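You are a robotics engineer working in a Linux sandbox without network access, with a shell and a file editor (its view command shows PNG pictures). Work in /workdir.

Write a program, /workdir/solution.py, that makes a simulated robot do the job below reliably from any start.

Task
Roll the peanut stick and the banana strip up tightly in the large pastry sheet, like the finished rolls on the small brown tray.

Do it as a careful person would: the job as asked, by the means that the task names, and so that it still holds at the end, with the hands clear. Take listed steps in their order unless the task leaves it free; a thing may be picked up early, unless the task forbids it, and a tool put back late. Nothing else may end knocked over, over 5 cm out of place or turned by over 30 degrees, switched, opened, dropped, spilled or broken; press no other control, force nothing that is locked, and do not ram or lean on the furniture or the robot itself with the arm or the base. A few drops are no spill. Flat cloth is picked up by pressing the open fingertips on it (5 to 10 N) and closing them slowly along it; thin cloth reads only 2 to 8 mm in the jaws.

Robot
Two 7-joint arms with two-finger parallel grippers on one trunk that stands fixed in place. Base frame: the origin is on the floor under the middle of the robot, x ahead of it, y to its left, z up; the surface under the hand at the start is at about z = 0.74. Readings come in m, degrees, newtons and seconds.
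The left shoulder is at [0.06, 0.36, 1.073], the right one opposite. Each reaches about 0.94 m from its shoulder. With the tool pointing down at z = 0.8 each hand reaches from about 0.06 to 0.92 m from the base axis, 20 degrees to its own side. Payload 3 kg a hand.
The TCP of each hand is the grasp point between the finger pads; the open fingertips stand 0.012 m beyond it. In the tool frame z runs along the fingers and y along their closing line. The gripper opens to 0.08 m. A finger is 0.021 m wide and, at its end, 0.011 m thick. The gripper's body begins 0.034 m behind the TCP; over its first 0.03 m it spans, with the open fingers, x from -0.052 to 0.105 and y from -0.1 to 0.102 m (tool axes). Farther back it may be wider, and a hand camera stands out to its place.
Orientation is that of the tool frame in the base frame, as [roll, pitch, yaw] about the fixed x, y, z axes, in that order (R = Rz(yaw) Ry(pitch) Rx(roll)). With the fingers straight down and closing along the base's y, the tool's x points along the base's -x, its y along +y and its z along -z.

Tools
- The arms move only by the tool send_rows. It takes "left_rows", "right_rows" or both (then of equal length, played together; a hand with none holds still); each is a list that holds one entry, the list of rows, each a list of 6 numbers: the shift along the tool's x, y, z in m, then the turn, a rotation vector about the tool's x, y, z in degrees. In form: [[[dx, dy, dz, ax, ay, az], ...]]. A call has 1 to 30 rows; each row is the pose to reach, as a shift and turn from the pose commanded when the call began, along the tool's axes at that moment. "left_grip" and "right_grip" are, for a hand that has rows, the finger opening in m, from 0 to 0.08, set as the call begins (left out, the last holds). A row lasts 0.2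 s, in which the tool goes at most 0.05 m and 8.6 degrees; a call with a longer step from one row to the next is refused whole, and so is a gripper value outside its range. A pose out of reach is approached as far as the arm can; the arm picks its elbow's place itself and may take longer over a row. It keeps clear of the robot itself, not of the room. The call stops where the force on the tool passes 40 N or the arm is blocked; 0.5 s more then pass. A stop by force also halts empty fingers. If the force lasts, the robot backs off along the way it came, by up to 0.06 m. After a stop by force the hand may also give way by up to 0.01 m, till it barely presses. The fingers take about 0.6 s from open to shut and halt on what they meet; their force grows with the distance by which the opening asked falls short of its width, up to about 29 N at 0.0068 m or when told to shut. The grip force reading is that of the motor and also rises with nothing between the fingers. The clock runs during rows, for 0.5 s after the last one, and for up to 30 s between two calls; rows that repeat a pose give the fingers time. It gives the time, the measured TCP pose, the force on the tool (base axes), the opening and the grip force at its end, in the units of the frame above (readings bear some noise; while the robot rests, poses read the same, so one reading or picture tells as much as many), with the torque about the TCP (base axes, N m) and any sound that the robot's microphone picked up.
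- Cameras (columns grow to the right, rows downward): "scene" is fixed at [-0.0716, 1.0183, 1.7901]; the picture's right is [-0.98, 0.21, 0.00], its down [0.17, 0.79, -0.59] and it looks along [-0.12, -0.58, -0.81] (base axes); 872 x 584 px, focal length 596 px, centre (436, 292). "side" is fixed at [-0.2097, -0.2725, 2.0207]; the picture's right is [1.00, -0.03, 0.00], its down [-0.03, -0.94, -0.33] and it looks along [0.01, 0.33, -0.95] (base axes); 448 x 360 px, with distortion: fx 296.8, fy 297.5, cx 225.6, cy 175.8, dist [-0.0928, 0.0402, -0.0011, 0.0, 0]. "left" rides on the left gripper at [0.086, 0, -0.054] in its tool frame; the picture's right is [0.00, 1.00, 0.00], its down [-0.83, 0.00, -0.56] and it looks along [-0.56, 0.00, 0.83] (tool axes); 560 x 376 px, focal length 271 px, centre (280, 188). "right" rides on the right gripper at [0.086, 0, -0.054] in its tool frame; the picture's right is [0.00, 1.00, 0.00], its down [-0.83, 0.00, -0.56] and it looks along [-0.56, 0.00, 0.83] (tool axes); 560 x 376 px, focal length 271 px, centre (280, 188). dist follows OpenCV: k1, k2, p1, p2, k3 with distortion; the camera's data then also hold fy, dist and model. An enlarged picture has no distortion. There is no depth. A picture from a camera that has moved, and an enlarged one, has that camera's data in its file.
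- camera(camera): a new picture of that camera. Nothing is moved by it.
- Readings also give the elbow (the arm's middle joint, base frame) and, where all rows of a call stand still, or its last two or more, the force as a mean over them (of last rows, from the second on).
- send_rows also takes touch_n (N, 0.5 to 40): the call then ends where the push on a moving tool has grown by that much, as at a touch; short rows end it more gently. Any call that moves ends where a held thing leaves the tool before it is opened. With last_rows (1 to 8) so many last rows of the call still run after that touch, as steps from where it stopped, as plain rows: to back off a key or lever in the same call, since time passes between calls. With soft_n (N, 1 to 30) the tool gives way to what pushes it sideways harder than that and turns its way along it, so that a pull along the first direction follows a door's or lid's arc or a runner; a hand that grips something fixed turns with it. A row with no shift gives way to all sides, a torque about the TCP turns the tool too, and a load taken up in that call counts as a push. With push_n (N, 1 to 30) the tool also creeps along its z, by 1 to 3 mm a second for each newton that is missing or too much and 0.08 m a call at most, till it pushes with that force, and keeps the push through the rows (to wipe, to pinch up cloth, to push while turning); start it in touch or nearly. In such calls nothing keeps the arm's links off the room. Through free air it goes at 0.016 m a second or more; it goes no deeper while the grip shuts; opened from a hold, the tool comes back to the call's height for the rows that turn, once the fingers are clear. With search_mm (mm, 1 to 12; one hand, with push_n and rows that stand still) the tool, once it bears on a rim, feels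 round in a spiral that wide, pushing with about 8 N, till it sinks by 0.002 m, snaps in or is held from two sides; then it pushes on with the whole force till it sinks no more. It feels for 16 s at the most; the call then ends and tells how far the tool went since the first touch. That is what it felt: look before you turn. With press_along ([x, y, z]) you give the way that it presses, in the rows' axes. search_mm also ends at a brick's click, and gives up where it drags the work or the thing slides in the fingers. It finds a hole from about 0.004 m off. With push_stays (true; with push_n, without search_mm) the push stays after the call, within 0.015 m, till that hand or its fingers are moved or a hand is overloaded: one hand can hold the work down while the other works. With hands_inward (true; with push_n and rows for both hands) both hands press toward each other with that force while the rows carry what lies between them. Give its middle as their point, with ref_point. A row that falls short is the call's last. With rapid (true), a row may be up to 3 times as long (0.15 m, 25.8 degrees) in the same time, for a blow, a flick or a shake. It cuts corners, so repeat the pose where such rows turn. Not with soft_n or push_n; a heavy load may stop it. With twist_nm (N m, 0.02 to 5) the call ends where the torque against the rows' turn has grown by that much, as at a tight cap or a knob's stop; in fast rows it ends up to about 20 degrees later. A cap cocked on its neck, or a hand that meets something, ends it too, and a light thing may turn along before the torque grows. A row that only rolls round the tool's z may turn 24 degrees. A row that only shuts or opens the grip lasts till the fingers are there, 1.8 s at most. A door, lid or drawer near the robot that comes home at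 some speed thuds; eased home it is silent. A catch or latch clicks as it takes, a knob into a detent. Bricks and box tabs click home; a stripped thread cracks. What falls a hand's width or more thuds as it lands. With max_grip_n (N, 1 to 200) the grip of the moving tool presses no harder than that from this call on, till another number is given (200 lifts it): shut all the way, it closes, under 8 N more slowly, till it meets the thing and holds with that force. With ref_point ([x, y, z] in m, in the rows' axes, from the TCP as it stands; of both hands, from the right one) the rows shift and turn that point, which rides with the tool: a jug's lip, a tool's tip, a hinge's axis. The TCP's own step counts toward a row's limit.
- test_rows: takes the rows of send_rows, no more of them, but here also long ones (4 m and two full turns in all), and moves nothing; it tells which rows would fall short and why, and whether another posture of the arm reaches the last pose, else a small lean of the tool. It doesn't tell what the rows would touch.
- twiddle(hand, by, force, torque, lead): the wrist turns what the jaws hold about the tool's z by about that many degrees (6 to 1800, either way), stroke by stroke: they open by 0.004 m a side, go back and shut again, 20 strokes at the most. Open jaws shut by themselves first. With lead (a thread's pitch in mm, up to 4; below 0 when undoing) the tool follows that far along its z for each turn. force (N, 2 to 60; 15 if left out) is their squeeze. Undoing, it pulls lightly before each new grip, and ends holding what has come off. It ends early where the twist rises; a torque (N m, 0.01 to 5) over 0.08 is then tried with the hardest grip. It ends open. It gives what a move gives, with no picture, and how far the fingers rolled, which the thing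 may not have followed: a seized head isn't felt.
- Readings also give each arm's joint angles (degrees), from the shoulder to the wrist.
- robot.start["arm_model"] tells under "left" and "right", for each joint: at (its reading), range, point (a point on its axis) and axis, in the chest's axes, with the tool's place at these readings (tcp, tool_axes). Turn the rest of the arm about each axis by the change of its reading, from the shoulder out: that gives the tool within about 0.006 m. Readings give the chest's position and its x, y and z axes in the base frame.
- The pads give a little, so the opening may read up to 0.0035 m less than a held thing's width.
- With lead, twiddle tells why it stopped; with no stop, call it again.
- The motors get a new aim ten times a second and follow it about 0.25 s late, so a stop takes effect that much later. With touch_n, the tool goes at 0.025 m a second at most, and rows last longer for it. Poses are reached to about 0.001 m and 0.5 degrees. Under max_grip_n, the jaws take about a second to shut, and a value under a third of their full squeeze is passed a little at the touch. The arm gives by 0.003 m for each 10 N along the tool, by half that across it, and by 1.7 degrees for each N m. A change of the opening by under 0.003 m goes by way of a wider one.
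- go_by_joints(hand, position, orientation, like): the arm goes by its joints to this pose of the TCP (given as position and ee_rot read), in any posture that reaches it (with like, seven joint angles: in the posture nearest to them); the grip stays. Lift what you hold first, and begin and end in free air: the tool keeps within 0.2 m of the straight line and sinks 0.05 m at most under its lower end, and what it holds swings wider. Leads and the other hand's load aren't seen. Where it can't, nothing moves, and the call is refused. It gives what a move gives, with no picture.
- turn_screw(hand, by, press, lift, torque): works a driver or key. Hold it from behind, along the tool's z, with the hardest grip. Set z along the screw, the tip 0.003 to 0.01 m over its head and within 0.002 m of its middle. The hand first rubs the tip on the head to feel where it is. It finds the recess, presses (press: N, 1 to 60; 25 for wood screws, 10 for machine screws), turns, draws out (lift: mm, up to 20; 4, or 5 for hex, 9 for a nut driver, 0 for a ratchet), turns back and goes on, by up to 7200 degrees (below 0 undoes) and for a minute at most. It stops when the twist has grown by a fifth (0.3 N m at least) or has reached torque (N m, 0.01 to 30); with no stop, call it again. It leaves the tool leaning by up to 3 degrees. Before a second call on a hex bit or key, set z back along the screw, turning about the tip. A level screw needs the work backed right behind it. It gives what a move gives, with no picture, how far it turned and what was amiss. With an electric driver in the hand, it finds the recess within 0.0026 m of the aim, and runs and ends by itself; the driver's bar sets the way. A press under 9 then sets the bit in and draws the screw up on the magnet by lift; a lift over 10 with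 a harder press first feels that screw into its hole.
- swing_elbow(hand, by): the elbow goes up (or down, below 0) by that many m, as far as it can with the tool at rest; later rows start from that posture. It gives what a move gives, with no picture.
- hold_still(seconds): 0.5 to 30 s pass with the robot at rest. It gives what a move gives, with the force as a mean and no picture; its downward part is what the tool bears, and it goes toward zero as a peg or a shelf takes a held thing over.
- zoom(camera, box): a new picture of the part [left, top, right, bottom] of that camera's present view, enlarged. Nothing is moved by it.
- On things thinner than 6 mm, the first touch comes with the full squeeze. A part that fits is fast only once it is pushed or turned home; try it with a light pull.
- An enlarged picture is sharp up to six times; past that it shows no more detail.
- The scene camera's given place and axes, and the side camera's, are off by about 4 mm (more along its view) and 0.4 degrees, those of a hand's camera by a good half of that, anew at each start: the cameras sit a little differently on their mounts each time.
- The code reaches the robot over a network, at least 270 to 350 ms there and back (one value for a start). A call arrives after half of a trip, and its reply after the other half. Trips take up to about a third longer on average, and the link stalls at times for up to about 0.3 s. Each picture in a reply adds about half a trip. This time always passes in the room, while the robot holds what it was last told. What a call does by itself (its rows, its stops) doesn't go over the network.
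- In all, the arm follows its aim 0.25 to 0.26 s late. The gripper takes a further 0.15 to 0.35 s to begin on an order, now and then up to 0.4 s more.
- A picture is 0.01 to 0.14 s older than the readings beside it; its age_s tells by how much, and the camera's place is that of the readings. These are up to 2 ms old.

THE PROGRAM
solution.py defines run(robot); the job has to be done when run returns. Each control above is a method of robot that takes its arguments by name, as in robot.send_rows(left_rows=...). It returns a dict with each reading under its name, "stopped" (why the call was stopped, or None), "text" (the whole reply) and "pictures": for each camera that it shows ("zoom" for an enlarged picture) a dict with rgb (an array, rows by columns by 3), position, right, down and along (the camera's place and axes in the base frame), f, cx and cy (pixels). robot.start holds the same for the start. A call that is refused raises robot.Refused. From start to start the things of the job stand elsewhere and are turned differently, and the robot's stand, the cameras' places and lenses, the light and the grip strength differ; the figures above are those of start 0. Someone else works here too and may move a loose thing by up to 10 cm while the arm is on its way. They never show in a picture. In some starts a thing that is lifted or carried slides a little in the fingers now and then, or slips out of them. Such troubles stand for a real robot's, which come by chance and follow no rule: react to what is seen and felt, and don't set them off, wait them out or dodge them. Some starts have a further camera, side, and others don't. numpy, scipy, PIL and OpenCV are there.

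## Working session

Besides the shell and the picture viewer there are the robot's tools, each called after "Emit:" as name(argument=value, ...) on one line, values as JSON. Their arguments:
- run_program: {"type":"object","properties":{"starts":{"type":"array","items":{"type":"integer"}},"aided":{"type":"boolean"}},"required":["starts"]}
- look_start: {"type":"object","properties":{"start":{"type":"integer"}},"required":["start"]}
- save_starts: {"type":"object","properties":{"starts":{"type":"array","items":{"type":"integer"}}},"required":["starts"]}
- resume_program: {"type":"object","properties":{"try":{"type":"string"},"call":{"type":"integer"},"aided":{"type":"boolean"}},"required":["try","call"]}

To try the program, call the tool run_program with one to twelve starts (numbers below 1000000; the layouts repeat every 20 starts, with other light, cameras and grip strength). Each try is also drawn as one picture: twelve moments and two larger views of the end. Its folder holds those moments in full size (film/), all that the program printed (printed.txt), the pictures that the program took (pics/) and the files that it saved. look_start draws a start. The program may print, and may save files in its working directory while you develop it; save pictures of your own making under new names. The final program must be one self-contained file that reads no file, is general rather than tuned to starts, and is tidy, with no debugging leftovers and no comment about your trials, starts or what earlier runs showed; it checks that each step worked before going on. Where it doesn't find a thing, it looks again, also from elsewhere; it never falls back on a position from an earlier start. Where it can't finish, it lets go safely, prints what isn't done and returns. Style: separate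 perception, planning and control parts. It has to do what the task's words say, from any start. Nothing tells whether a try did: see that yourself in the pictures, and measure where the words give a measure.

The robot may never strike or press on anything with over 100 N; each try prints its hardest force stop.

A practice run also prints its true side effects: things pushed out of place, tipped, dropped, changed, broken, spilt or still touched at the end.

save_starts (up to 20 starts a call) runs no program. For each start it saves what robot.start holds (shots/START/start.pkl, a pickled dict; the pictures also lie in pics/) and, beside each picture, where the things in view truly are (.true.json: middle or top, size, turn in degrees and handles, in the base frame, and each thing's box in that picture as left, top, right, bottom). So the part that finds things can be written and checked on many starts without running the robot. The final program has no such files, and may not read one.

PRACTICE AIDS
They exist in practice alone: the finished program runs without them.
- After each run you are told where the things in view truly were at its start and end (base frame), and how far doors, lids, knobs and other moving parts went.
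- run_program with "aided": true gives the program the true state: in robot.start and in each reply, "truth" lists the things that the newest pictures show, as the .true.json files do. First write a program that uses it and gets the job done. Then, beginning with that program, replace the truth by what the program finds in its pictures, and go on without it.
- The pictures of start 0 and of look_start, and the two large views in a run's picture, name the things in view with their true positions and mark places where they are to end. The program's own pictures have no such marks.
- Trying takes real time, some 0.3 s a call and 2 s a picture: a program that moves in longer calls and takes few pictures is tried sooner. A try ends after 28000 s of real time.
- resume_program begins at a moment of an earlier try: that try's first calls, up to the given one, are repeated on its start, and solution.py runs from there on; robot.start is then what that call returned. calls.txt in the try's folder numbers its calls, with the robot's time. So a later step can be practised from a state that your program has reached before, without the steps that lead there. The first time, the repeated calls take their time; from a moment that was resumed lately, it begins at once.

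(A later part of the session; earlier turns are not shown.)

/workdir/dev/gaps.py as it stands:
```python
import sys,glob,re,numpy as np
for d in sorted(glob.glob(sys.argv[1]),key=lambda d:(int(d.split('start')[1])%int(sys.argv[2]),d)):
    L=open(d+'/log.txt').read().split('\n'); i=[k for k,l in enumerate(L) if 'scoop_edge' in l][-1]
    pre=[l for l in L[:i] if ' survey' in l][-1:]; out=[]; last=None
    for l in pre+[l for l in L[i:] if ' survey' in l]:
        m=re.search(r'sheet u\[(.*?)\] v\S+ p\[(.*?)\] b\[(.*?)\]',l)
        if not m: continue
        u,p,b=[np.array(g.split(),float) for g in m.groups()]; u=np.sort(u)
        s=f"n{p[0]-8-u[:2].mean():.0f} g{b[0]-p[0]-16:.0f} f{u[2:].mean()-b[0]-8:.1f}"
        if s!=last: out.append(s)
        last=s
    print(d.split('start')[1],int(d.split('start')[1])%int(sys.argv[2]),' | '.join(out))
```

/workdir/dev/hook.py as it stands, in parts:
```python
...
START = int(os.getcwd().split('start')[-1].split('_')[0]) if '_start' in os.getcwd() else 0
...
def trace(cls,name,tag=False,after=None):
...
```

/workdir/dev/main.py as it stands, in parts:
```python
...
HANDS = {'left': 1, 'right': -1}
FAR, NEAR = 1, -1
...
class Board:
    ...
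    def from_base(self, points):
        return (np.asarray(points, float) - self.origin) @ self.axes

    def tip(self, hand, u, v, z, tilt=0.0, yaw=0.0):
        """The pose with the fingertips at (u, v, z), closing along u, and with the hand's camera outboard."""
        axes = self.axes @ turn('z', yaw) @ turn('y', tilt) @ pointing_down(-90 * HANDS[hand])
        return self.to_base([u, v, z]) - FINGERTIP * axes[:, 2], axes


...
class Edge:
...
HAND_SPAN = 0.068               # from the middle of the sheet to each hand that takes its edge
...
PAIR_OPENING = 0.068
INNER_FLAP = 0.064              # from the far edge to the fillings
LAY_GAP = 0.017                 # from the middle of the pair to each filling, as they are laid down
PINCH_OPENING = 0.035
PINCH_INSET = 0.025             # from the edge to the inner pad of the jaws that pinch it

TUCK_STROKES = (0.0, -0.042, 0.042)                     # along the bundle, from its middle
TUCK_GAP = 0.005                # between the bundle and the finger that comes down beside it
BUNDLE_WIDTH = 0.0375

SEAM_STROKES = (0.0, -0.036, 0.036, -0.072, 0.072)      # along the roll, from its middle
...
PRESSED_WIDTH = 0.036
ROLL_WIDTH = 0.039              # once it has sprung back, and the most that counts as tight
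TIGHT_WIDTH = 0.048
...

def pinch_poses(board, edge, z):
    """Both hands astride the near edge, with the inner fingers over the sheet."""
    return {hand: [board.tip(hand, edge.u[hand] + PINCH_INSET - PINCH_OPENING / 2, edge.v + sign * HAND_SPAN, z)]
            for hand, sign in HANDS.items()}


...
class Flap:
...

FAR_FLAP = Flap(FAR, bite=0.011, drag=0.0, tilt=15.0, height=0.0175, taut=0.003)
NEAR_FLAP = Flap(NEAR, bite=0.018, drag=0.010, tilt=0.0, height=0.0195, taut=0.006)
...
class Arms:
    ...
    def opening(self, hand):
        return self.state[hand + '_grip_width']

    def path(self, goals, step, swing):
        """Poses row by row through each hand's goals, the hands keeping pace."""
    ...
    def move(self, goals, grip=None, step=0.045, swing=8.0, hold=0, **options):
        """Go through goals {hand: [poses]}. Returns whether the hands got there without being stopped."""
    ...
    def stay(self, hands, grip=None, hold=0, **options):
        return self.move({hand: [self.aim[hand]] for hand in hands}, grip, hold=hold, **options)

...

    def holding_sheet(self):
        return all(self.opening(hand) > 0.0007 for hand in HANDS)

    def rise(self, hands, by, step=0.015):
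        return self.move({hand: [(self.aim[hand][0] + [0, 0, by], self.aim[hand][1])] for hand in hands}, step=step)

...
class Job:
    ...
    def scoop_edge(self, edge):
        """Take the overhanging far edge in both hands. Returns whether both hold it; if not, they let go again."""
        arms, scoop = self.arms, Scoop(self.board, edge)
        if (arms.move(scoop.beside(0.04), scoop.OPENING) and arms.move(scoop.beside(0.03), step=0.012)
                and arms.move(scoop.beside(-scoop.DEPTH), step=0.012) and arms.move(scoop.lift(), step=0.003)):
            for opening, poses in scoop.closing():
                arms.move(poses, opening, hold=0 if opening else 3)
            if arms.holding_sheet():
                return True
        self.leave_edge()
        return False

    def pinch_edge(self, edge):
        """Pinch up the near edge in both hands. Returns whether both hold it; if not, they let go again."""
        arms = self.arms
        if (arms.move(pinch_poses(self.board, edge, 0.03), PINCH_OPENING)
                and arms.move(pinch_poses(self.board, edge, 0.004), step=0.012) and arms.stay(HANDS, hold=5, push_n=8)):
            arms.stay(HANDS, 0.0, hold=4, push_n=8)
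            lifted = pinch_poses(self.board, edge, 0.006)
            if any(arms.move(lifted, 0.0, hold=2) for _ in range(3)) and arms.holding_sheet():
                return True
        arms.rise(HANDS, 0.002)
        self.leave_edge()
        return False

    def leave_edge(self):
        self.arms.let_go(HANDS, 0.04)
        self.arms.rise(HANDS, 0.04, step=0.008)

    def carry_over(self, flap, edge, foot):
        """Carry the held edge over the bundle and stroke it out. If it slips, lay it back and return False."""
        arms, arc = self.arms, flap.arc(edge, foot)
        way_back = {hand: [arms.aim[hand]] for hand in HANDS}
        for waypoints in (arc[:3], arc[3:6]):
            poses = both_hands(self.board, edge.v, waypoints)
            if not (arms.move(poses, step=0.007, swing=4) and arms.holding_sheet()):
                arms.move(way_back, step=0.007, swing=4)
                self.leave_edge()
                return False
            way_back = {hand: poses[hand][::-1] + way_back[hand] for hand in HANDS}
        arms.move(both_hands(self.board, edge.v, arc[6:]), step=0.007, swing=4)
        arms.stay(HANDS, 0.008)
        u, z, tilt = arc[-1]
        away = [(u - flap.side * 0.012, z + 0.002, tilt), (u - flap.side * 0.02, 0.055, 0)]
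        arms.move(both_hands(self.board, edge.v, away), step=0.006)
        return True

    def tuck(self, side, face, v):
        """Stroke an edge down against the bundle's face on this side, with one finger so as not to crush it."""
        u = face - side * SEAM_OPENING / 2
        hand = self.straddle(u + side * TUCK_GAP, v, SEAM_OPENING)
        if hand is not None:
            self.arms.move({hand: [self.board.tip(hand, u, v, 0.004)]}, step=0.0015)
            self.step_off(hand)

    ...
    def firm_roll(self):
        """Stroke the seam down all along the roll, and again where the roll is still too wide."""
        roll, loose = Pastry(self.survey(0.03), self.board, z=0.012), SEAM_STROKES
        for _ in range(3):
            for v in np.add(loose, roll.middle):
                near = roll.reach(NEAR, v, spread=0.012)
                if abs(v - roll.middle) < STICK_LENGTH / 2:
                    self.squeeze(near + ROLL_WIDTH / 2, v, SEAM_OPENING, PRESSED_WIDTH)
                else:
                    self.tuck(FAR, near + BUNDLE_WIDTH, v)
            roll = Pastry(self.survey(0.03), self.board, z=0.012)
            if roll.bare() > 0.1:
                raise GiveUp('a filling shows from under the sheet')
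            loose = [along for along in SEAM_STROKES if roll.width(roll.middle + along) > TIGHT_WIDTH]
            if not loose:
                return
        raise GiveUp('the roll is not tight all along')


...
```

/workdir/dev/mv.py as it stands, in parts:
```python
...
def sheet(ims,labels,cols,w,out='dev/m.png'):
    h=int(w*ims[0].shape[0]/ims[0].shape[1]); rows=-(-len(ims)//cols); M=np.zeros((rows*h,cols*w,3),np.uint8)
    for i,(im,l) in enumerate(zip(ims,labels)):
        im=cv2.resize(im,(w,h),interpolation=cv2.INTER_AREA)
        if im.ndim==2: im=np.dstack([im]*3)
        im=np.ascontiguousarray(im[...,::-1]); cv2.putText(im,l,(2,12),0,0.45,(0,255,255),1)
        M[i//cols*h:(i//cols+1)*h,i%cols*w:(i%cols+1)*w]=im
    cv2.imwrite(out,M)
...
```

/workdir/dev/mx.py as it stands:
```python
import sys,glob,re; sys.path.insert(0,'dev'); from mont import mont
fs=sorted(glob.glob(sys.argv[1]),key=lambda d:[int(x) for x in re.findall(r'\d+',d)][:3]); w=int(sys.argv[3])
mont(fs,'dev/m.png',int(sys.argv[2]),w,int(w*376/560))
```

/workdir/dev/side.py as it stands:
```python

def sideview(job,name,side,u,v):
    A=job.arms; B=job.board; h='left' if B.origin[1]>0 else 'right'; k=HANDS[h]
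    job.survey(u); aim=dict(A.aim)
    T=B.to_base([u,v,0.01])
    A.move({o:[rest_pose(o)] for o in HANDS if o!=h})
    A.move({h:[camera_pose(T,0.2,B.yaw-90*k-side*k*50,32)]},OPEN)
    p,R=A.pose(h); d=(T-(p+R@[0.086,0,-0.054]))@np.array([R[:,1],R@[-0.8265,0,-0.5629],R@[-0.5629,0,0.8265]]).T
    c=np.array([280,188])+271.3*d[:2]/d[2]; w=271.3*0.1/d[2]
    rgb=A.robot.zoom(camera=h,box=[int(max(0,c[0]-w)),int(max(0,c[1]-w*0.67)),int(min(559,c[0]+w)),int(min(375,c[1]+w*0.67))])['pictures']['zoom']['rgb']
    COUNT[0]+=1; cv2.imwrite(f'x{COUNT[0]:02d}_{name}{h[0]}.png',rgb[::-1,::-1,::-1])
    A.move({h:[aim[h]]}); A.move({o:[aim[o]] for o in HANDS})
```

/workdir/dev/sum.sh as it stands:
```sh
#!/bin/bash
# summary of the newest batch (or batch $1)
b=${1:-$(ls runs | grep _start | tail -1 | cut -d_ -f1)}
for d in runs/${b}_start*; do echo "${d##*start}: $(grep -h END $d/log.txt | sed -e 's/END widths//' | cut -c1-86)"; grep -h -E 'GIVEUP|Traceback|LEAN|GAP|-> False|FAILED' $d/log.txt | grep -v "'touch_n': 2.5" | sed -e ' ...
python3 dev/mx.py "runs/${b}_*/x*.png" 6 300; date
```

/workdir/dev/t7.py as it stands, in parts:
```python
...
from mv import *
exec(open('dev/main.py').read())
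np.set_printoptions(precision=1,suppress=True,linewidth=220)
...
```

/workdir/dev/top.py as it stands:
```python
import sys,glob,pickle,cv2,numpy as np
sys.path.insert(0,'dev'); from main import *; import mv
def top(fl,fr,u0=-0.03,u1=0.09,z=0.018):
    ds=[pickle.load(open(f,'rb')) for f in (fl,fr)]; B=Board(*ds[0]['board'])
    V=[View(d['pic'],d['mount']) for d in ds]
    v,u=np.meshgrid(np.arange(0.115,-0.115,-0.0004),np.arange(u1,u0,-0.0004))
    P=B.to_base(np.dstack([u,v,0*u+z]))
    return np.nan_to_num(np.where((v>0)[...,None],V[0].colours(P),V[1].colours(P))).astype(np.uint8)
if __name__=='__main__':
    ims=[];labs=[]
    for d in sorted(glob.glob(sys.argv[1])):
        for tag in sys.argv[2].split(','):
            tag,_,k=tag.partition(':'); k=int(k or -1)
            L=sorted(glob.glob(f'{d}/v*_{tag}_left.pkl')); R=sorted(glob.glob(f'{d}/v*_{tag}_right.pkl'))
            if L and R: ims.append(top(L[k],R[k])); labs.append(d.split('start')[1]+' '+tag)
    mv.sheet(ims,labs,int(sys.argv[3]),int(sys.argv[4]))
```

Emit:
run_program(starts=[860,861,862,863,864,865,866,867,868], aided=true)

```text
start 860: the program ran to its end; ended at 342 s after 194 calls; force stops 0; side effects: none; picture: runs/056_start860/film.png
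truly, at the start (base frame, m): large pastry sheet middle [0.429, 0.0, 0.756]; peanut stick middle [0.43, 0.288, 0.752], turned -89.0 degrees; banana strip middle [0.353, 0.304, 0.748], turned -64.0 degrees; finished pastry roll middle [0.704, 0.088, 0.754], turned -73.0 degrees; small brown tray middle [0.734, 0.096, 0.751], turned -76.0 degrees; finished pastry roll middle [0.76, 0.102, 0.754], turned -80.0 degrees; filling dish middle [0.458, 0.289, 0.745], turned -89.0 degrees; blue pastry board middle [0.444, 0.011, 0.748], turned -93.0 degrees
truly, at the end (base frame, m): large pastry sheet middle [0.474, 0.002, 0.768]; peanut stick middle [0.465, 0.0, 0.765], turned -91.0 degrees; banana strip middle [0.481, 0.005, 0.765], turned -91.0 degrees; filling dish middle [0.458, 0.289, 0.745], turned -89.0 degrees; blue pastry board middle [0.444, 0.011, 0.748], turned -93.0 degrees; finished pastry roll middle [0.704, 0.088, 0.754], turned -73.0 degrees; small brown tray middle [0.734, 0.096, 0.751], turned -76.0 degrees; finished pastry roll middle [0.76, 0.102, 0.754], turned -80.0 degrees

start 861: the program ran to its end; ended at 339 s after 185 calls; force stops 0; side effects: none; picture: runs/056_start861/film.png
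truly, at the start (base frame, m): large pastry sheet middle [0.429, -0.15, 0.756]; peanut stick middle [0.457, 0.11, 0.752], turned -90.0 degrees; banana strip middle [0.57, 0.19, 0.748], turned -95.0 degrees; blue pastry board middle [0.471, -0.147, 0.748], turned -96.0 degrees; filling dish middle [0.485, 0.11, 0.745], turned -90.0 degrees; finished pastry roll middle [0.716, -0.062, 0.754], turned -91.0 degrees; small brown tray middle [0.746, -0.064, 0.751], turned -94.0 degrees; finished pastry roll middle [0.774, -0.065, 0.754], turned -98.0 degrees
truly, at the end (base frame, m): large pastry sheet middle [0.502, -0.157, 0.767]; peanut stick middle [0.493, -0.156, 0.765], turned -96.0 degrees; banana strip middle [0.509, -0.161, 0.765], turned -96.0 degrees; filling dish middle [0.485, 0.11, 0.745], turned -90.0 degrees; blue pastry board middle [0.471, -0.147, 0.748], turned -96.0 degrees; finished pastry roll middle [0.716, -0.062, 0.754], turned -91.0 degrees; small brown tray middle [0.746, -0.064, 0.751], turned -94.0 degrees; finished pastry roll middle [0.774, -0.065, 0.754], turned -98.0 degrees

start 862: the program ran to its end; ended at 360 s after 194 calls; force stops 0; side effects: none; picture: runs/056_start862/film.png
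truly, at the start (base frame, m): large pastry sheet middle [0.429, -0.1, 0.756]; peanut stick middle [0.345, 0.157, 0.748], turned -78.0 degrees; banana strip middle [0.49, 0.205, 0.752], turned 173.0 degrees; filling dish middle [0.485, 0.16, 0.745], turned -90.0 degrees; finished pastry roll middle [0.716, -0.013, 0.754], turned -100.0 degrees; blue pastry board middle [0.467, -0.097, 0.748], turned -83.0 degrees; finished pastry roll middle [0.773, -0.026, 0.754], turned -107.0 degrees; small brown tray middle [0.746, -0.02, 0.751], turned -103.0 degrees
truly, at the end (base frame, m): large pastry sheet middle [0.501, -0.098, 0.768]; peanut stick middle [0.493, -0.101, 0.765], turned -82.0 degrees; banana strip middle [0.509, -0.095, 0.765], turned 98.0 degrees; filling dish middle [0.485, 0.16, 0.745], turned -90.0 degrees; blue pastry board middle [0.468, -0.097, 0.748], turned -83.0 degrees; finished pastry roll middle [0.716, -0.013, 0.754], turned -100.0 degrees; small brown tray middle [0.746, -0.02, 0.751], turned -103.0 degrees; finished pastry roll middle [0.773, -0.026, 0.754], turned -107.0 degrees

start 863: the program ran to its end; ended at 338 s after 187 calls; force stops 0; side effects: none; picture: runs/056_start863/film.png
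truly, at the start (base frame, m): large pastry sheet middle [0.479, -0.05, 0.756]; peanut stick middle [0.496, 0.232, 0.752], turned -83.0 degrees; banana strip middle [0.423, 0.189, 0.748], turned 125.0 degrees; blue pastry board middle [0.475, -0.047, 0.748], turned -89.0 degrees; filling dish middle [0.523, 0.236, 0.745], turned -83.0 degrees; finished pastry roll middle [0.755, 0.013, 0.754], turned -77.0 degrees; small brown tray middle [0.785, 0.018, 0.751], turned -80.0 degrees; finished pastry roll middle [0.813, 0.023, 0.754], turned -84.0 degrees
truly, at the end (base frame, m): large pastry sheet middle [0.511, -0.046, 0.767]; peanut stick middle [0.5, -0.046, 0.765], turned -91.0 degrees; banana strip middle [0.516, -0.05, 0.765], turned 89.0 degrees; filling dish middle [0.524, 0.236, 0.745], turned -82.0 degrees; blue pastry board middle [0.475, -0.047, 0.748], turned -89.0 degrees; finished pastry roll middle [0.755, 0.013, 0.754], turned -77.0 degrees; small brown tray middle [0.785, 0.018, 0.751], turned -80.0 degrees; finished pastry roll middle [0.813, 0.023, 0.754], turned -84.0 degrees

start 864: the program ran to its end; ended at 329 s after 189 calls; force stops 0; side effects: none; picture: runs/056_start864/film.png
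truly, at the start (base frame, m): large pastry sheet middle [0.429, 0.0, 0.756]; peanut stick middle [0.372, 0.329, 0.748], turned 77.0 degrees; banana strip middle [0.479, 0.203, 0.752], turned -179.0 degrees; finished pastry roll middle [0.71, -0.018, 0.754], turned -61.0 degrees; blue pastry board middle [0.441, 0.009, 0.748], turned -86.0 degrees; small brown tray middle [0.738, -0.004, 0.751], turned -64.0 degrees; finished pastry roll middle [0.762, 0.008, 0.754], turned -68.0 degrees; filling dish middle [0.485, 0.26, 0.745], turned -90.0 degrees
truly, at the end (base frame, m): large pastry sheet middle [0.474, -0.004, 0.767]; peanut stick middle [0.464, -0.006, 0.765], turned 94.0 degrees; banana strip middle [0.48, -0.004, 0.765], turned -86.0 degrees; filling dish middle [0.485, 0.26, 0.745], turned -90.0 degrees; blue pastry board middle [0.441, 0.009, 0.748], turned -86.0 degrees; finished pastry roll middle [0.71, -0.018, 0.754], turned -61.0 degrees; small brown tray middle [0.738, -0.004, 0.751], turned -64.0 degrees; finished pastry roll middle [0.762, 0.008, 0.754], turned -68.0 degrees

start 865: the program ran to its end; ended at 361 s after 194 calls; force stops 0; side effects: none; picture: runs/056_start865/film.png
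truly, at the start (base frame, m): large pastry sheet middle [0.429, 0.0, 0.756]; peanut stick middle [0.452, 0.282, 0.752], turned -82.0 degrees; banana strip middle [0.507, 0.29, 0.752], turned -82.0 degrees; blue pastry board middle [0.461, 0.012, 0.748], turned -86.0 degrees; filling dish middle [0.48, 0.286, 0.745], turned -82.0 degrees; finished pastry roll middle [0.716, -0.002, 0.754], turned -68.0 degrees; small brown tray middle [0.745, 0.008, 0.751], turned -71.0 degrees; finished pastry roll middle [0.771, 0.017, 0.754], turned -75.0 degrees
truly, at the end (base frame, m): large pastry sheet middle [0.494, 0.004, 0.768]; peanut stick middle [0.484, 0.004, 0.765], turned -88.0 degrees; banana strip middle [0.5, 0.005, 0.765], turned -88.0 degrees; filling dish middle [0.48, 0.286, 0.745], turned -82.0 degrees; blue pastry board middle [0.461, 0.012, 0.748], turned -86.0 degrees; finished pastry roll middle [0.716, -0.002, 0.754], turned -68.0 degrees; small brown tray middle [0.745, 0.008, 0.751], turned -71.0 degrees; finished pastry roll middle [0.771, 0.017, 0.754], turned -75.0 degrees

start 866: the program ran to its end; ended at 382 s after 205 calls; force stops 0; side effects: none; picture: runs/056_start866/film.png
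truly, at the start (base frame, m): large pastry sheet middle [0.479, -0.15, 0.756]; peanut stick middle [0.402, 0.085, 0.748], turned -73.0 degrees; banana strip middle [0.563, 0.11, 0.752], turned -90.0 degrees; filling dish middle [0.535, 0.11, 0.745], turned -90.0 degrees; blue pastry board middle [0.512, -0.154, 0.748], turned -98.0 degrees; finished pastry roll middle [0.751, 0.022, 0.754], turned -81.0 degrees; small brown tray middle [0.781, 0.025, 0.751], turned -84.0 degrees; finished pastry roll middle [0.808, 0.028, 0.754], turned -88.0 degrees
truly, at the end (base frame, m): large pastry sheet middle [0.529, -0.155, 0.767]; peanut stick middle [0.522, -0.158, 0.765], turned -100.0 degrees; banana strip middle [0.539, -0.159, 0.765], turned -100.0 degrees; filling dish middle [0.535, 0.11, 0.745], turned -90.0 degrees; finished pastry roll middle [0.751, 0.022, 0.754], turned -81.0 degrees; blue pastry board middle [0.512, -0.154, 0.748], turned -98.0 degrees; small brown tray middle [0.781, 0.025, 0.751], turned -84.0 degrees; finished pastry roll middle [0.808, 0.028, 0.754], turned -88.0 degrees

start 867: the program ran to its end; ended at 326 s after 185 calls; force stops 0; side effects: none; picture: runs/056_start867/film.png
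truly, at the start (base frame, m): large pastry sheet middle [0.479, -0.05, 0.756]; peanut stick middle [0.622, 0.189, 0.748], turned -94.0 degrees; banana strip middle [0.483, 0.232, 0.752], turned 100.0 degrees; filling dish middle [0.51, 0.225, 0.745], turned -79.0 degrees; blue pastry board middle [0.509, -0.037, 0.748], turned -87.0 degrees; finished pastry roll middle [0.747, 0.015, 0.754], turned -80.0 degrees; small brown tray middle [0.777, 0.018, 0.751], turned -83.0 degrees; finished pastry roll middle [0.804, 0.022, 0.754], turned -87.0 degrees
truly, at the end (base frame, m): large pastry sheet middle [0.545, -0.052, 0.767]; peanut stick middle [0.535, -0.055, 0.765], turned -87.0 degrees; banana strip middle [0.551, -0.051, 0.765], turned 93.0 degrees; filling dish middle [0.51, 0.225, 0.745], turned -79.0 degrees; blue pastry board middle [0.509, -0.037, 0.748], turned -87.0 degrees; finished pastry roll middle [0.747, 0.015, 0.754], turned -80.0 degrees; small brown tray middle [0.777, 0.018, 0.751], turned -83.0 degrees; finished pastry roll middle [0.804, 0.022, 0.754], turned -87.0 degrees

start 868: the program ran to its end; ended at 327 s after 194 calls; force stops 0; side effects: none; picture: runs/056_start868/film.png
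truly, at the start (base frame, m): large pastry sheet middle [0.479, -0.05, 0.756]; peanut stick middle [0.513, 0.202, 0.752], turned -89.0 degrees; banana strip middle [0.421, 0.197, 0.748], turned -103.0 degrees; filling dish middle [0.536, 0.212, 0.745], turned -89.0 degrees; blue pastry board middle [0.49, -0.032, 0.748], turned -90.0 degrees; finished pastry roll middle [0.757, 0.069, 0.754], turned -54.0 degrees; small brown tray middle [0.782, 0.086, 0.751], turned -57.0 degrees
truly, at the end (base frame, m): large pastry sheet middle [0.518, -0.051, 0.768]; peanut stick middle [0.51, -0.051, 0.765], turned -91.0 degrees; banana strip middle [0.526, -0.053, 0.765], turned -91.0 degrees; filling dish middle [0.536, 0.212, 0.745], turned -89.0 degrees; blue pastry board middle [0.49, -0.032, 0.748], turned -90.0 degrees; finished pastry roll middle [0.757, 0.069, 0.754], turned -54.0 degrees; small brown tray middle [0.782, 0.086, 0.751], turned -57.0 degrees; finished pastry roll middle [0.805, 0.101, 0.754], turned -61.0 degrees
```

```bash
cd /workdir; bash dev/sum.sh; python3 dev/gaps.py 'runs/056_*' 3
```

```text
860: [338]  [41.  40.  39.  39.  39.  38.  37.5 36.8 37.3 39.  40.5] bare 0.002017132192850
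861: [334]  [39.  38.  38.  38.  38.5 38.5 38.5 38.3 39.5 40.5 40.5] bare 0.000420211969564
[112]    MOVE FAILED stopped in row 7 (left hand): the force on the tool changed by as much as was asked [('left', array([0.4, 1.5, 3. ]))] {'step': 0.003, 'touch_n': 4}
862: [355]  [40.5 40.5 39.5 39.  40.  40.5 38.5 38.  39.  39.5 39.5] bare 7.711326082547518
863: [334]  [41.5 41.  37.8 38.3 43.3 43.3 44.  41.3 42.3 45.5 47.3] bare 0.004080073287089
864: [325]  [46.5 45.  43.  42.3 41.5 41.5 42.  40.5 41.5 40.3 39.5] bare 0.006941027442614
865: [355]  [38.5 38.5 38.5 39.  38.  38.5 37.  36.  37.3 39.3 39.5] bare 0.001913870001832
866: [377]  [38.  37.5 38.  37.3 37.5 36.5 36.8 37.5 37.  39.8 40.5] bare 4.536718673383204
[261] pinch_edge Edge(v 5.5 u [-48.5, -47.5]) -> False w 0.0399 0.0397 gap 0.274
867: [321]  [42.  41.5 39.  39.  38.8 39.  39.  38.5 37.5 41.5 42. ] bare 0.001640159140030
868: [322]  [42.5 42.  40.  39.5 39.5 39.5 39.5 39.5 40.3 41.5 42. ] bare 0.001312646145621
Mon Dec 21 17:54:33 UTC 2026
861 0 n73 g0 f64.5 | n72 g0 f2.5 | n3 g0 f9.5 | n2 g0 f10.0 | n2 g0 f5.0
864 0 n74 g0 f63.5 | n73 g0 f2.0 | n72 g0 f2.0 | n73 g-1 f2.5 | n2 g1 f10.5 | n3 g0 f10.5 | n4 g0 f9.0 | n4 g0 f8.5
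867 0 n74 g1 f63.5 | n70 g1 f3.0 | n74 g-1 f2.5 | n3 g-1 f8.5 | n3 g0 f8.5
862 1 n75 g-1 f63.5 | n70 g1 f3.5 | n71 g0 f3.0 | n72 g0 f3.0 | n4 g0 f9.5 | n4 g0 f3.0
865 1 n74 g0 f62.5 | n68 g4 f2.0 | n72 g0 f2.0 | n72 g0 f2.5 | n3 g0 f7.0 | n3 g0 f7.5 | n4 g0 f3.5 | n4 g0 f3.0 | n4 g0 f3.5
868 1 n74 g0 f64.0 | n66 g3 f3.5 | n66 g3 f2.5 | n68 g0 f5.0 | n70 g0 f3.0 | n4 g0 f7.0 | n2 g0 f8.0 | n4 g0 f3.5 | n4 g0 f4.5 | n4 g0 f3.5
860 2 n76 g0 f61.5 | n74 g0 f2.0 | n74 g-1 f3.0 | n74 g1 f1.5 | n4 g0 f6.0 | n5 g0 f3.5 | n6 g-1 f3.5
863 2 n75 g0 f63.0 | n74 g0 f3.0 | n74 g0 f2.5 | n73 g0 f4.5 | n2 g0 f11.0 | n3 g0 f12.0 | n2 g0 f13.0
866 2 n73 g0 f64.0 | n68 g2 f3.0 | n70 g0 f3.5 | n55 g1 f2.5 | n6 g0 f2.0 | n6 g1 f0.5 | n6 g1 f1.0
```

View /workdir/dev/m.png

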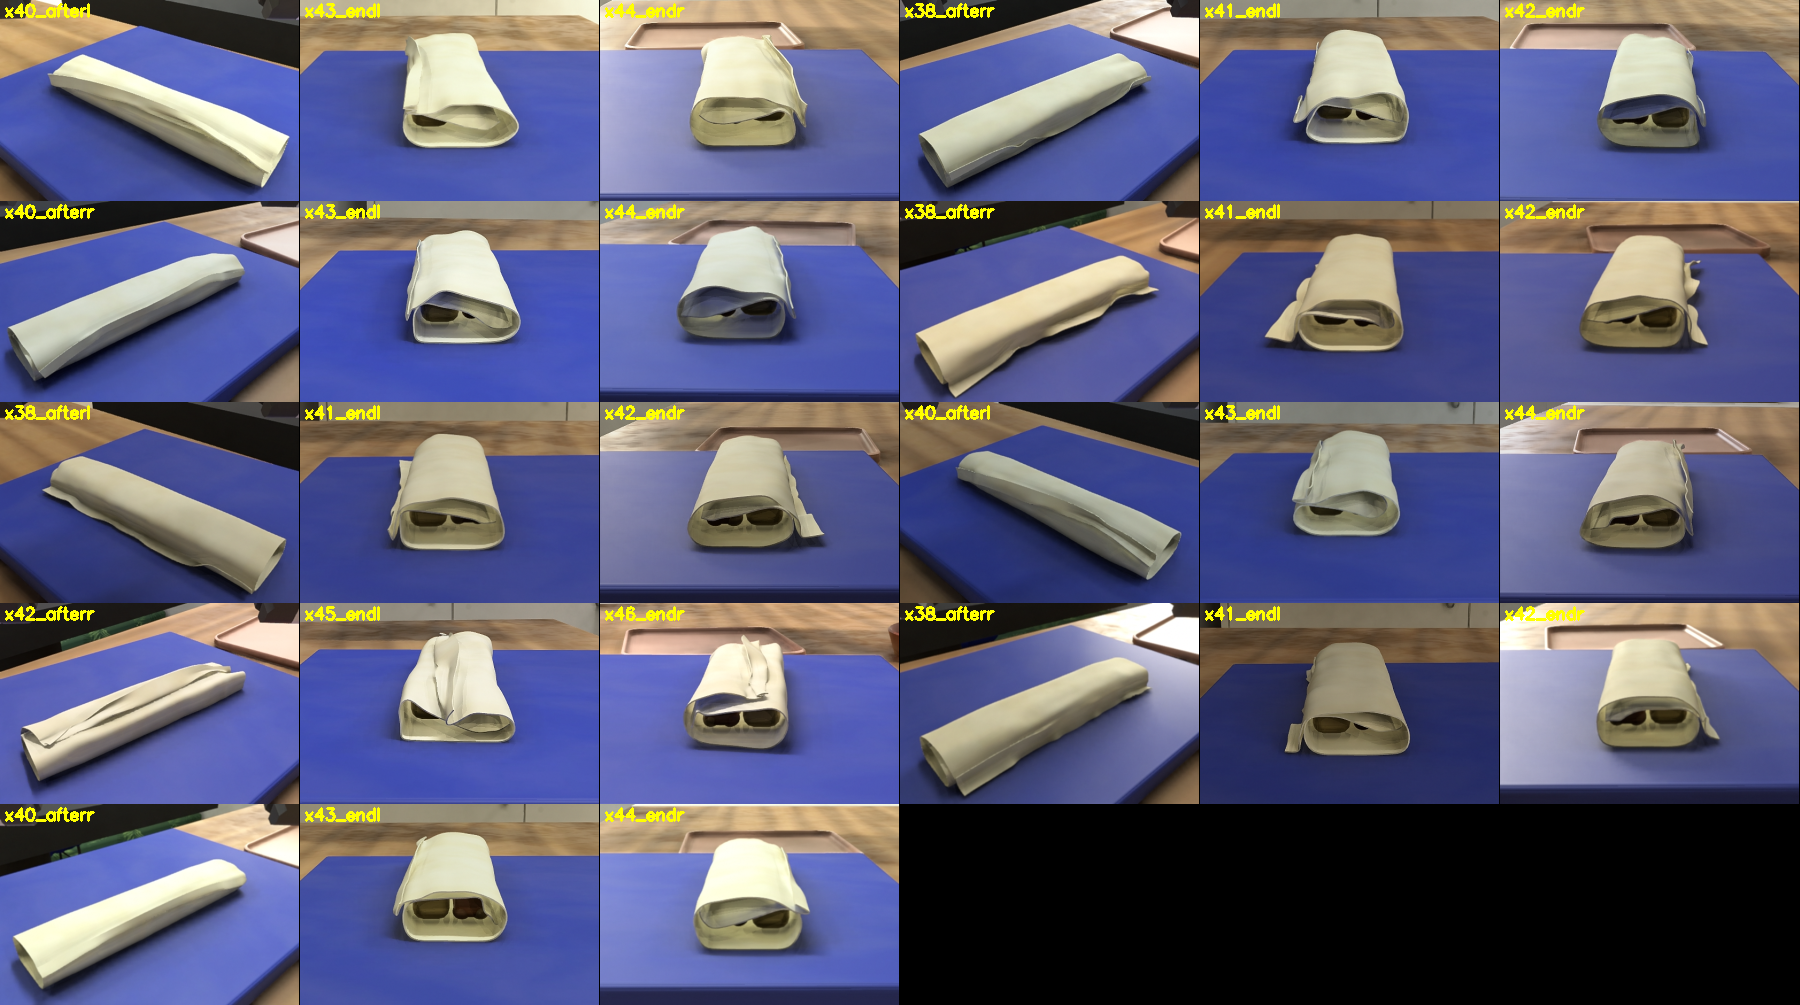

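```bash
cd /workdir; grep -E "windnear" runs/056_start866/calls.log | sed -e 's/E\[[^]]*\] q\[[^]]*\]//g' | cut -c1-230; grep -A12 "tuck_far_flap\|survey -20" runs/056_start866/log.txt | grep -v find | cut -c1-170 | head -14; python3 dev/top.py 'runs/056_start866' windnearflap:0,windnearflap:1,windnearflap:2,end 2 600; python3 - <<'EOF'
import sys; sys.path.insert(0,'dev'); import top,glob,mv
d='runs/056_start866'; L=sorted(glob.glob(d+'/v*_windnearflap_left.pkl')); R=sorted(glob.glob(d+'/v*_windnearflap_right.pkl'))
mv.sheet([top.top(l,r,-0.08,0.07,0.003) for l,r in zip(L,R)],['a','b','c'],3,550)
EOF
```

```text
[244.0] windnearflap send_rows {'max_grip_n': 200, 'left_rows': 10, 'left_grip': 0.08} | l [-20.5 103.7 107.1] F[1.2, 0.6, 0.2] w 0.08 g 0.0  | r [ -19.  -105.2  109.5] F[1.7, 1.0, -1.0] w 0.0801 g 0.0  
[248.2] windnearflap send_rows {'max_grip_n': 200, 'left_rows': 3, 'left_grip': 0.035} | l [-40.4  74.3  32.6] F[-0.6, -0.9, -0.2] w 0.035 g 0.1  | r [-40.5 -62.8  28.2] F[-0.4, 0.0, -0.3] w 0.0354 g 0.0  
[249.7] windnearflap send_rows {'left_rows': 3} | l [-41.6  73.7   4.3] F[0.2, 0.1, 1.2] w 0.035 g 0.0  | r [-39.2 -62.5   4.6] F[-1.1, -0.2, -0.9] w 0.0354 g 0.0  
[251.8] windnearflap send_rows {'push_n': 8, 'left_rows': 6} | l [-41.1  74.    1. ] F[-0.6, 2.5, 6.5] w 0.0346 g 0.1  | r [-38.9 -62.7   0.9] F[-1.5, -2.9, 7.5] w 0.0353 g 0.0  
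[254.3] windnearflap send_rows {'push_n': 8, 'max_grip_n': 200, 'left_rows': 5, 'left_grip': 0.0} | l [-40.6  73.6   1.1] F[0.4, 0.2, 8.0] w 0.0002 g 22.0  | r [-37.  -62.5   0.9] F[3.0, -0.9, 9.8] w 0.0019 g 28.2  
[255.8] windnearflap send_rows {'max_grip_n': 200, 'left_rows': 3, 'left_grip': 0.0} | l [-42.2  74.2   2.2] F[0.6, -0.2, 0.5] w 0.0002 g 21.8  | r [-42.1 -62.7   2.3] F[0.5, -0.2, -0.1] w 0.0019 g 28.1  
[257.0] windnearflap send_rows {'left_rows': 1} | l [-41.2  74.7   4.7] F[-0.7, -0.5, 0.0] w 0.0002 g 22.1  | r [-42.3 -62.8   4.1] F[0.9, 1.1, 0.2] w 0.0019 g 27.9  
[259.1] windnearflap send_rows {'max_grip_n': 12, 'left_rows': 3, 'left_grip': 0.04} | l [-41.3  74.5   4.6] F[0.3, 0.3, -0.2] w 0.0399 g 0.1  | r [-42.3 -62.7   4.1] F[0.1, -0.6, -0.2] w 0.0397 g 0.0  
[261.1] windnearflap send_rows {'left_rows': 6} | l [-41.2  73.4  45. ] F[-0.1, -0.2, -0.8] w 0.0399 g 0.0  | r [-42.2 -62.9  45. ] F[0.3, 0.0, 0.3] w 0.0397 g 0.1  
[263.0] windnearflap send_rows {'max_grip_n': 200, 'left_rows': 2, 'left_grip': 0.08} | l [-20.  105.7 107.8] F[0.2, -0.4, 0.8] w 0.08 g 0.1  | r [ -18.4 -103.8  111. ] F[0.3, -0.4, 0.4] w 0.0799 g 0.1  
[266.6] windnearflap send_rows {'max_grip_n': 200, 'left_rows': 3, 'left_grip': 0.035} | l [-38.7  71.9  30. ] F[0.8, -0.6, 0.2] w 0.0348 g 0.1  | r [-36.5 -61.9  29.6] F[0.5, 0.3, 0.1] w 0.0352 g 0.0  
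[268.1] windnearflap send_rows {'left_rows': 3} | l [-38.   75.6   4.9] F[0.3, 0.8, -0.8] w 0.0348 g 0.1  | r [-39.6 -62.4   3.2] F[-0.4, 0.1, -0.5] w 0.0352 g 0.2  
[270.2] windnearflap send_rows {'push_n': 8, 'left_rows': 6} | l [-38.4  75.5   0.9] F[-0.5, 2.8, 7.7] w 0.0343 g 0.0  | r [-39.5 -62.7   0.7] F[-1.3, -2.0, 7.5] w 0.0348 g 0.1  
[272.5] windnearflap send_rows {'push_n': 8, 'max_grip_n': 200, 'left_rows': 5, 'left_grip': 0.0} | l [-37.2  75.3   1.2] F[2.8, 1.2, 7.9] w 0.0016 g 27.5  | r [-37.4 -62.8   1.1] F[4.4, -2.0, 8.6] w 0.0019 g 28.0  
[274.1] windnearflap send_rows {'max_grip_n': 200, 'left_rows': 3, 'left_grip': 0.0} | l [-39.3  73.7   2. ] F[0.3, 0.3, 0.0] w 0.0016 g 27.7  | r [-39.5 -62.1   3.5] F[-0.1, 0.2, -0.4] w 0.0019 g 27.6  
[276.5] windnearflap send_rows {'left_rows': 7} | l [-13.9  75.3  28.9] F[-0.3, -0.8, -0.2] w 0.0017 g 28.2  | r [-12.8 -61.8  29.1] F[0.7, -0.1, -0.2] w 0.0019 g 27.8  
[278.9] windnearflap send_rows {'left_rows': 7} | l [16.9 72.7 32.8] F[-0.4, 0.4, -0.7] w 0.0017 g 28.4  | r [ 15.8 -61.5  32.2] F[-0.7, 0.1, -0.1] w 0.0019 g 28.0  
[280.5] windnearflap send_rows {'left_rows': 4} | l [27.8 74.3 24. ] F[0.6, 0.0, 0.6] w 0.0017 g 28.1  | r [ 27.  -61.9  25.5] F[-0.7, 0.7, -1.2] w 0.0019 g 28.1  
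[282.0] windnearflap send_rows {'max_grip_n': 200, 'left_rows': 1, 'left_grip': 0.008} | l [27.8 74.1 24. ] F[0.3, -0.2, 0.4] w 0.0087 g 0.1  | r [ 27.1 -62.2  25.6] F[-0.7, 0.1, -0.9] w 0.0082 g 0.2  
[284.5] windnearflap send_rows {'left_rows': 8} | l [48.3 74.7 55.6] F[0.3, 0.1, 0.0] w 0.0087 g 0.1  | r [ 48.  -61.5  54.6] F[-0.4, -1.2, 0.1] w 0.0082 g 0.1  
[286.3] windnearflap send_rows {'max_grip_n': 200, 'left_rows': 2, 'left_grip': 0.08} | l [ 25.7 103.9 110.3] F[0.6, 0.0, 0.3] w 0.0801 g 0.0  | r [  25.9 -105.4  108.9] F[0.0, 0.3, 0.5] w 0.0799 g 0.0  
[244] survey -20.0 -> . Board([ 512.4 -154.7] -8.46) sheet u[ 57. -49. -46.  58.] v7 p[30.  4.  9.] b[46.  8.  9.]
[244] edge -1 -> Edge(v 5.5 u [-48.5, -47.5]) 
[261] pinch_edge Edge(v 5.5 u [-48.5, -47.5]) -> False w 0.0399 0.0397 gap 0.274
[263] survey -20.0 -> . Board([ 512.4 -154.5] -8.43) sheet u[ 55. -46. -44.  36.] v3 p[18. -2.  9.] b[35. -0.  9.]
[263] edge -1 -> Edge(v 6.0 u [-45.7, -45.0]) 
[274] pinch_edge Edge(v 6.0 u [-45.7, -45.0]) -> True w 0.0016 0.0019 gap 0.277
[284] carry_over . Edge(v 6.0 u [-45.7, -45.0]) 10.5 -> True w 0.0087 0.0082 gap 0.235
[286] survey 26.5 -> . Board([ 512.5 -153.9] -8.44) sheet u[44. -1. -3. 32.] v1 p[12. -2.  9.] b[28. -1.  9.]
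[286] bare -> 0.7 
[286] is_wound -1 Edge(v 6.0 u [-45.7, -45.0]) 10.5 -> True 
[286] wind_near_flap -> None 
[289] survey 30.0 -> . Board([ 512.5 -154.2] -8.42) sheet u[44. -1. -3. 32.] v1 p[12. -2.  9.] b[28. -1.  9.]
[305] squeeze 18.0 3.0 47.0 36.0 -> 35.6 w 0.0469 0.0718 gap 0.582
[316] squeeze 17.0 -33.0 47.0 36.0 -> 36.0 w 0.0469 0.072 gap 0.608
```

View /workdir/dev/m.png

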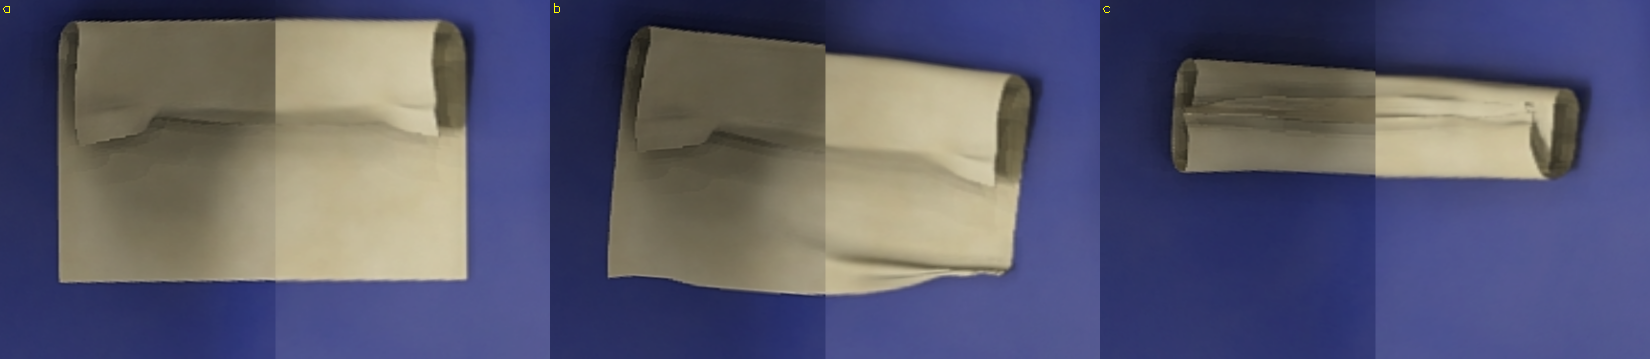

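```bash
cd /workdir; python3 - <<'EOF'
s=open('dev/main.py').read()
def rep(a,b):
    global s
    assert s.count(a)==1,(s.count(a),a); s=s.replace(a,b)
rep('INNER_FLAP = 0.064','INNER_FLAP = 0.067')
rep('FAR_FLAP = Flap(FAR, bite=0.011, drag=0.0, tilt=15.0, height=0.0175, taut=0.003)','FAR_FLAP = Flap(FAR, bite=0.012, drag=0.0, tilt=15.0, height=0.0175, taut=0.0)')
rep('''TUCK_STROKES = (0.0, -0.042, 0.042)                     # along the bundle, from its middle
TUCK_GAP = 0.005                # between the bundle and the finger that comes down beside it
BUNDLE_WIDTH = 0.0375
''','''TUCK_STROKES = (0.042, -0.042, 0.0)                     # along the bundle, from its middle
TUCK_GAP = 0.005                # between the bundle and the finger that comes down beside it
BUNDLE_WIDTH = 0.0355           # of the fillings with the far flap round them
''')
rep('ROLL_WIDTH = 0.039 ','ROLL_WIDTH = 0.038 ')
rep('self.tuck(FAR, near + BUNDLE_WIDTH, v)','self.tuck(FAR, near + ROLL_WIDTH, v)')
rep('''def pinch_poses(board, edge, z):
    """Both hands astride the near edge, with the inner fingers over the sheet."""
    return {hand: [board.tip(hand, edge.u[hand] + PINCH_INSET - PINCH_OPENING / 2, edge.v + sign * HAND_SPAN, z)]
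            for hand, sign in HANDS.items()}
''','''def pinch_poses(board, edge, hands, z):
    """These hands astride the near edge, with the inner fingers over the sheet."""
    return {hand: [board.tip(hand, edge.u[hand] + PINCH_INSET - PINCH_OPENING / 2, edge.v + HANDS[hand] * HAND_SPAN, z)]
            for hand in hands}
''')
rep('''    def holding_sheet(self):
        return all(self.opening(hand) > 0.0007 for hand in HANDS)
''','''    def empty_hands(self):
        """The shut hands that have no sheet in their jaws."""
        return [hand for hand in HANDS if self.opening(hand) <= 0.0007]
''')
rep('''            if arms.holding_sheet():
                return True
        self.leave_edge()''','''            if not arms.empty_hands():
                return True
        self.leave_edge()''')
rep('if not (arms.move(poses, step=0.007, swing=4) and arms.holding_sheet()):','if not arms.move(poses, step=0.007, swing=4) or arms.empty_hands():')
old=s[s.index('    def pinch_edge'):s.index('    def leave_edge')]
rep(old,'''    def pinch_edge(self, edge):
        """Pinch up the near edge in both hands. Returns whether both hold it; if not, they let go again."""
        empty = list(HANDS)
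        for _ in range(3):
            if not self.pinch(edge, empty):
                break
            empty = self.arms.empty_hands()
            if not empty:
                return True
            if len(empty) == len(HANDS):
                break
            # An edge that is let go stays curled, so the hand that has it holds on while the other tries again.
            self.arms.rise(empty, 0.025)
        self.arms.rise(HANDS, 0.002)
        self.leave_edge()
        return False

    def pinch(self, edge, hands):
        """Press these hands on the edge, shut them along it and ease off. Returns whether nothing stopped them."""
        arms = self.arms
        above, low, lifted = (pinch_poses(self.board, edge, hands, z) for z in (0.03, 0.004, 0.006))
        if not (arms.move(above, PINCH_OPENING) and arms.move(low, step=0.012) and arms.stay(hands, hold=5, push_n=8)):
            return False
        arms.stay(hands, 0.0, hold=4, push_n=8)
        return any(arms.move(lifted, 0.0, hold=2) for _ in range(3))

''')
open('dev/main.py','w').write(s)
EOF
awk 'length>120' dev/main.py; cat > dev/exp.py <<'EOF'

_pp=pinch_poses; MISS=[3 if START in (869,872,875) else 0]
def pinch_poses(board,edge,hands,z):
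    if MISS[0]:
        MISS[0]-=1; h='left' if START%2 else 'right'
        edge=Edge(edge.v,dict(edge.u,**{h:edge.u[h]-0.04}))
    return _pp(board,edge,hands,z)
trace(Job,'pinch',after=_W)
_fr=Job.firm_roll
def _frx(self):
    _fr(self)
    c=self.board.from_base(TRUTH[PEANUT]['centre']); sideview(self,'after',FAR,c[0]+0.008,c[1])
Job.firm_roll=_frx
EOF
cat dev/main.py dev/hook.py dev/side.py dev/exp.py > solution.py; python3 -c "import solution"
```

```text
(no output)
```

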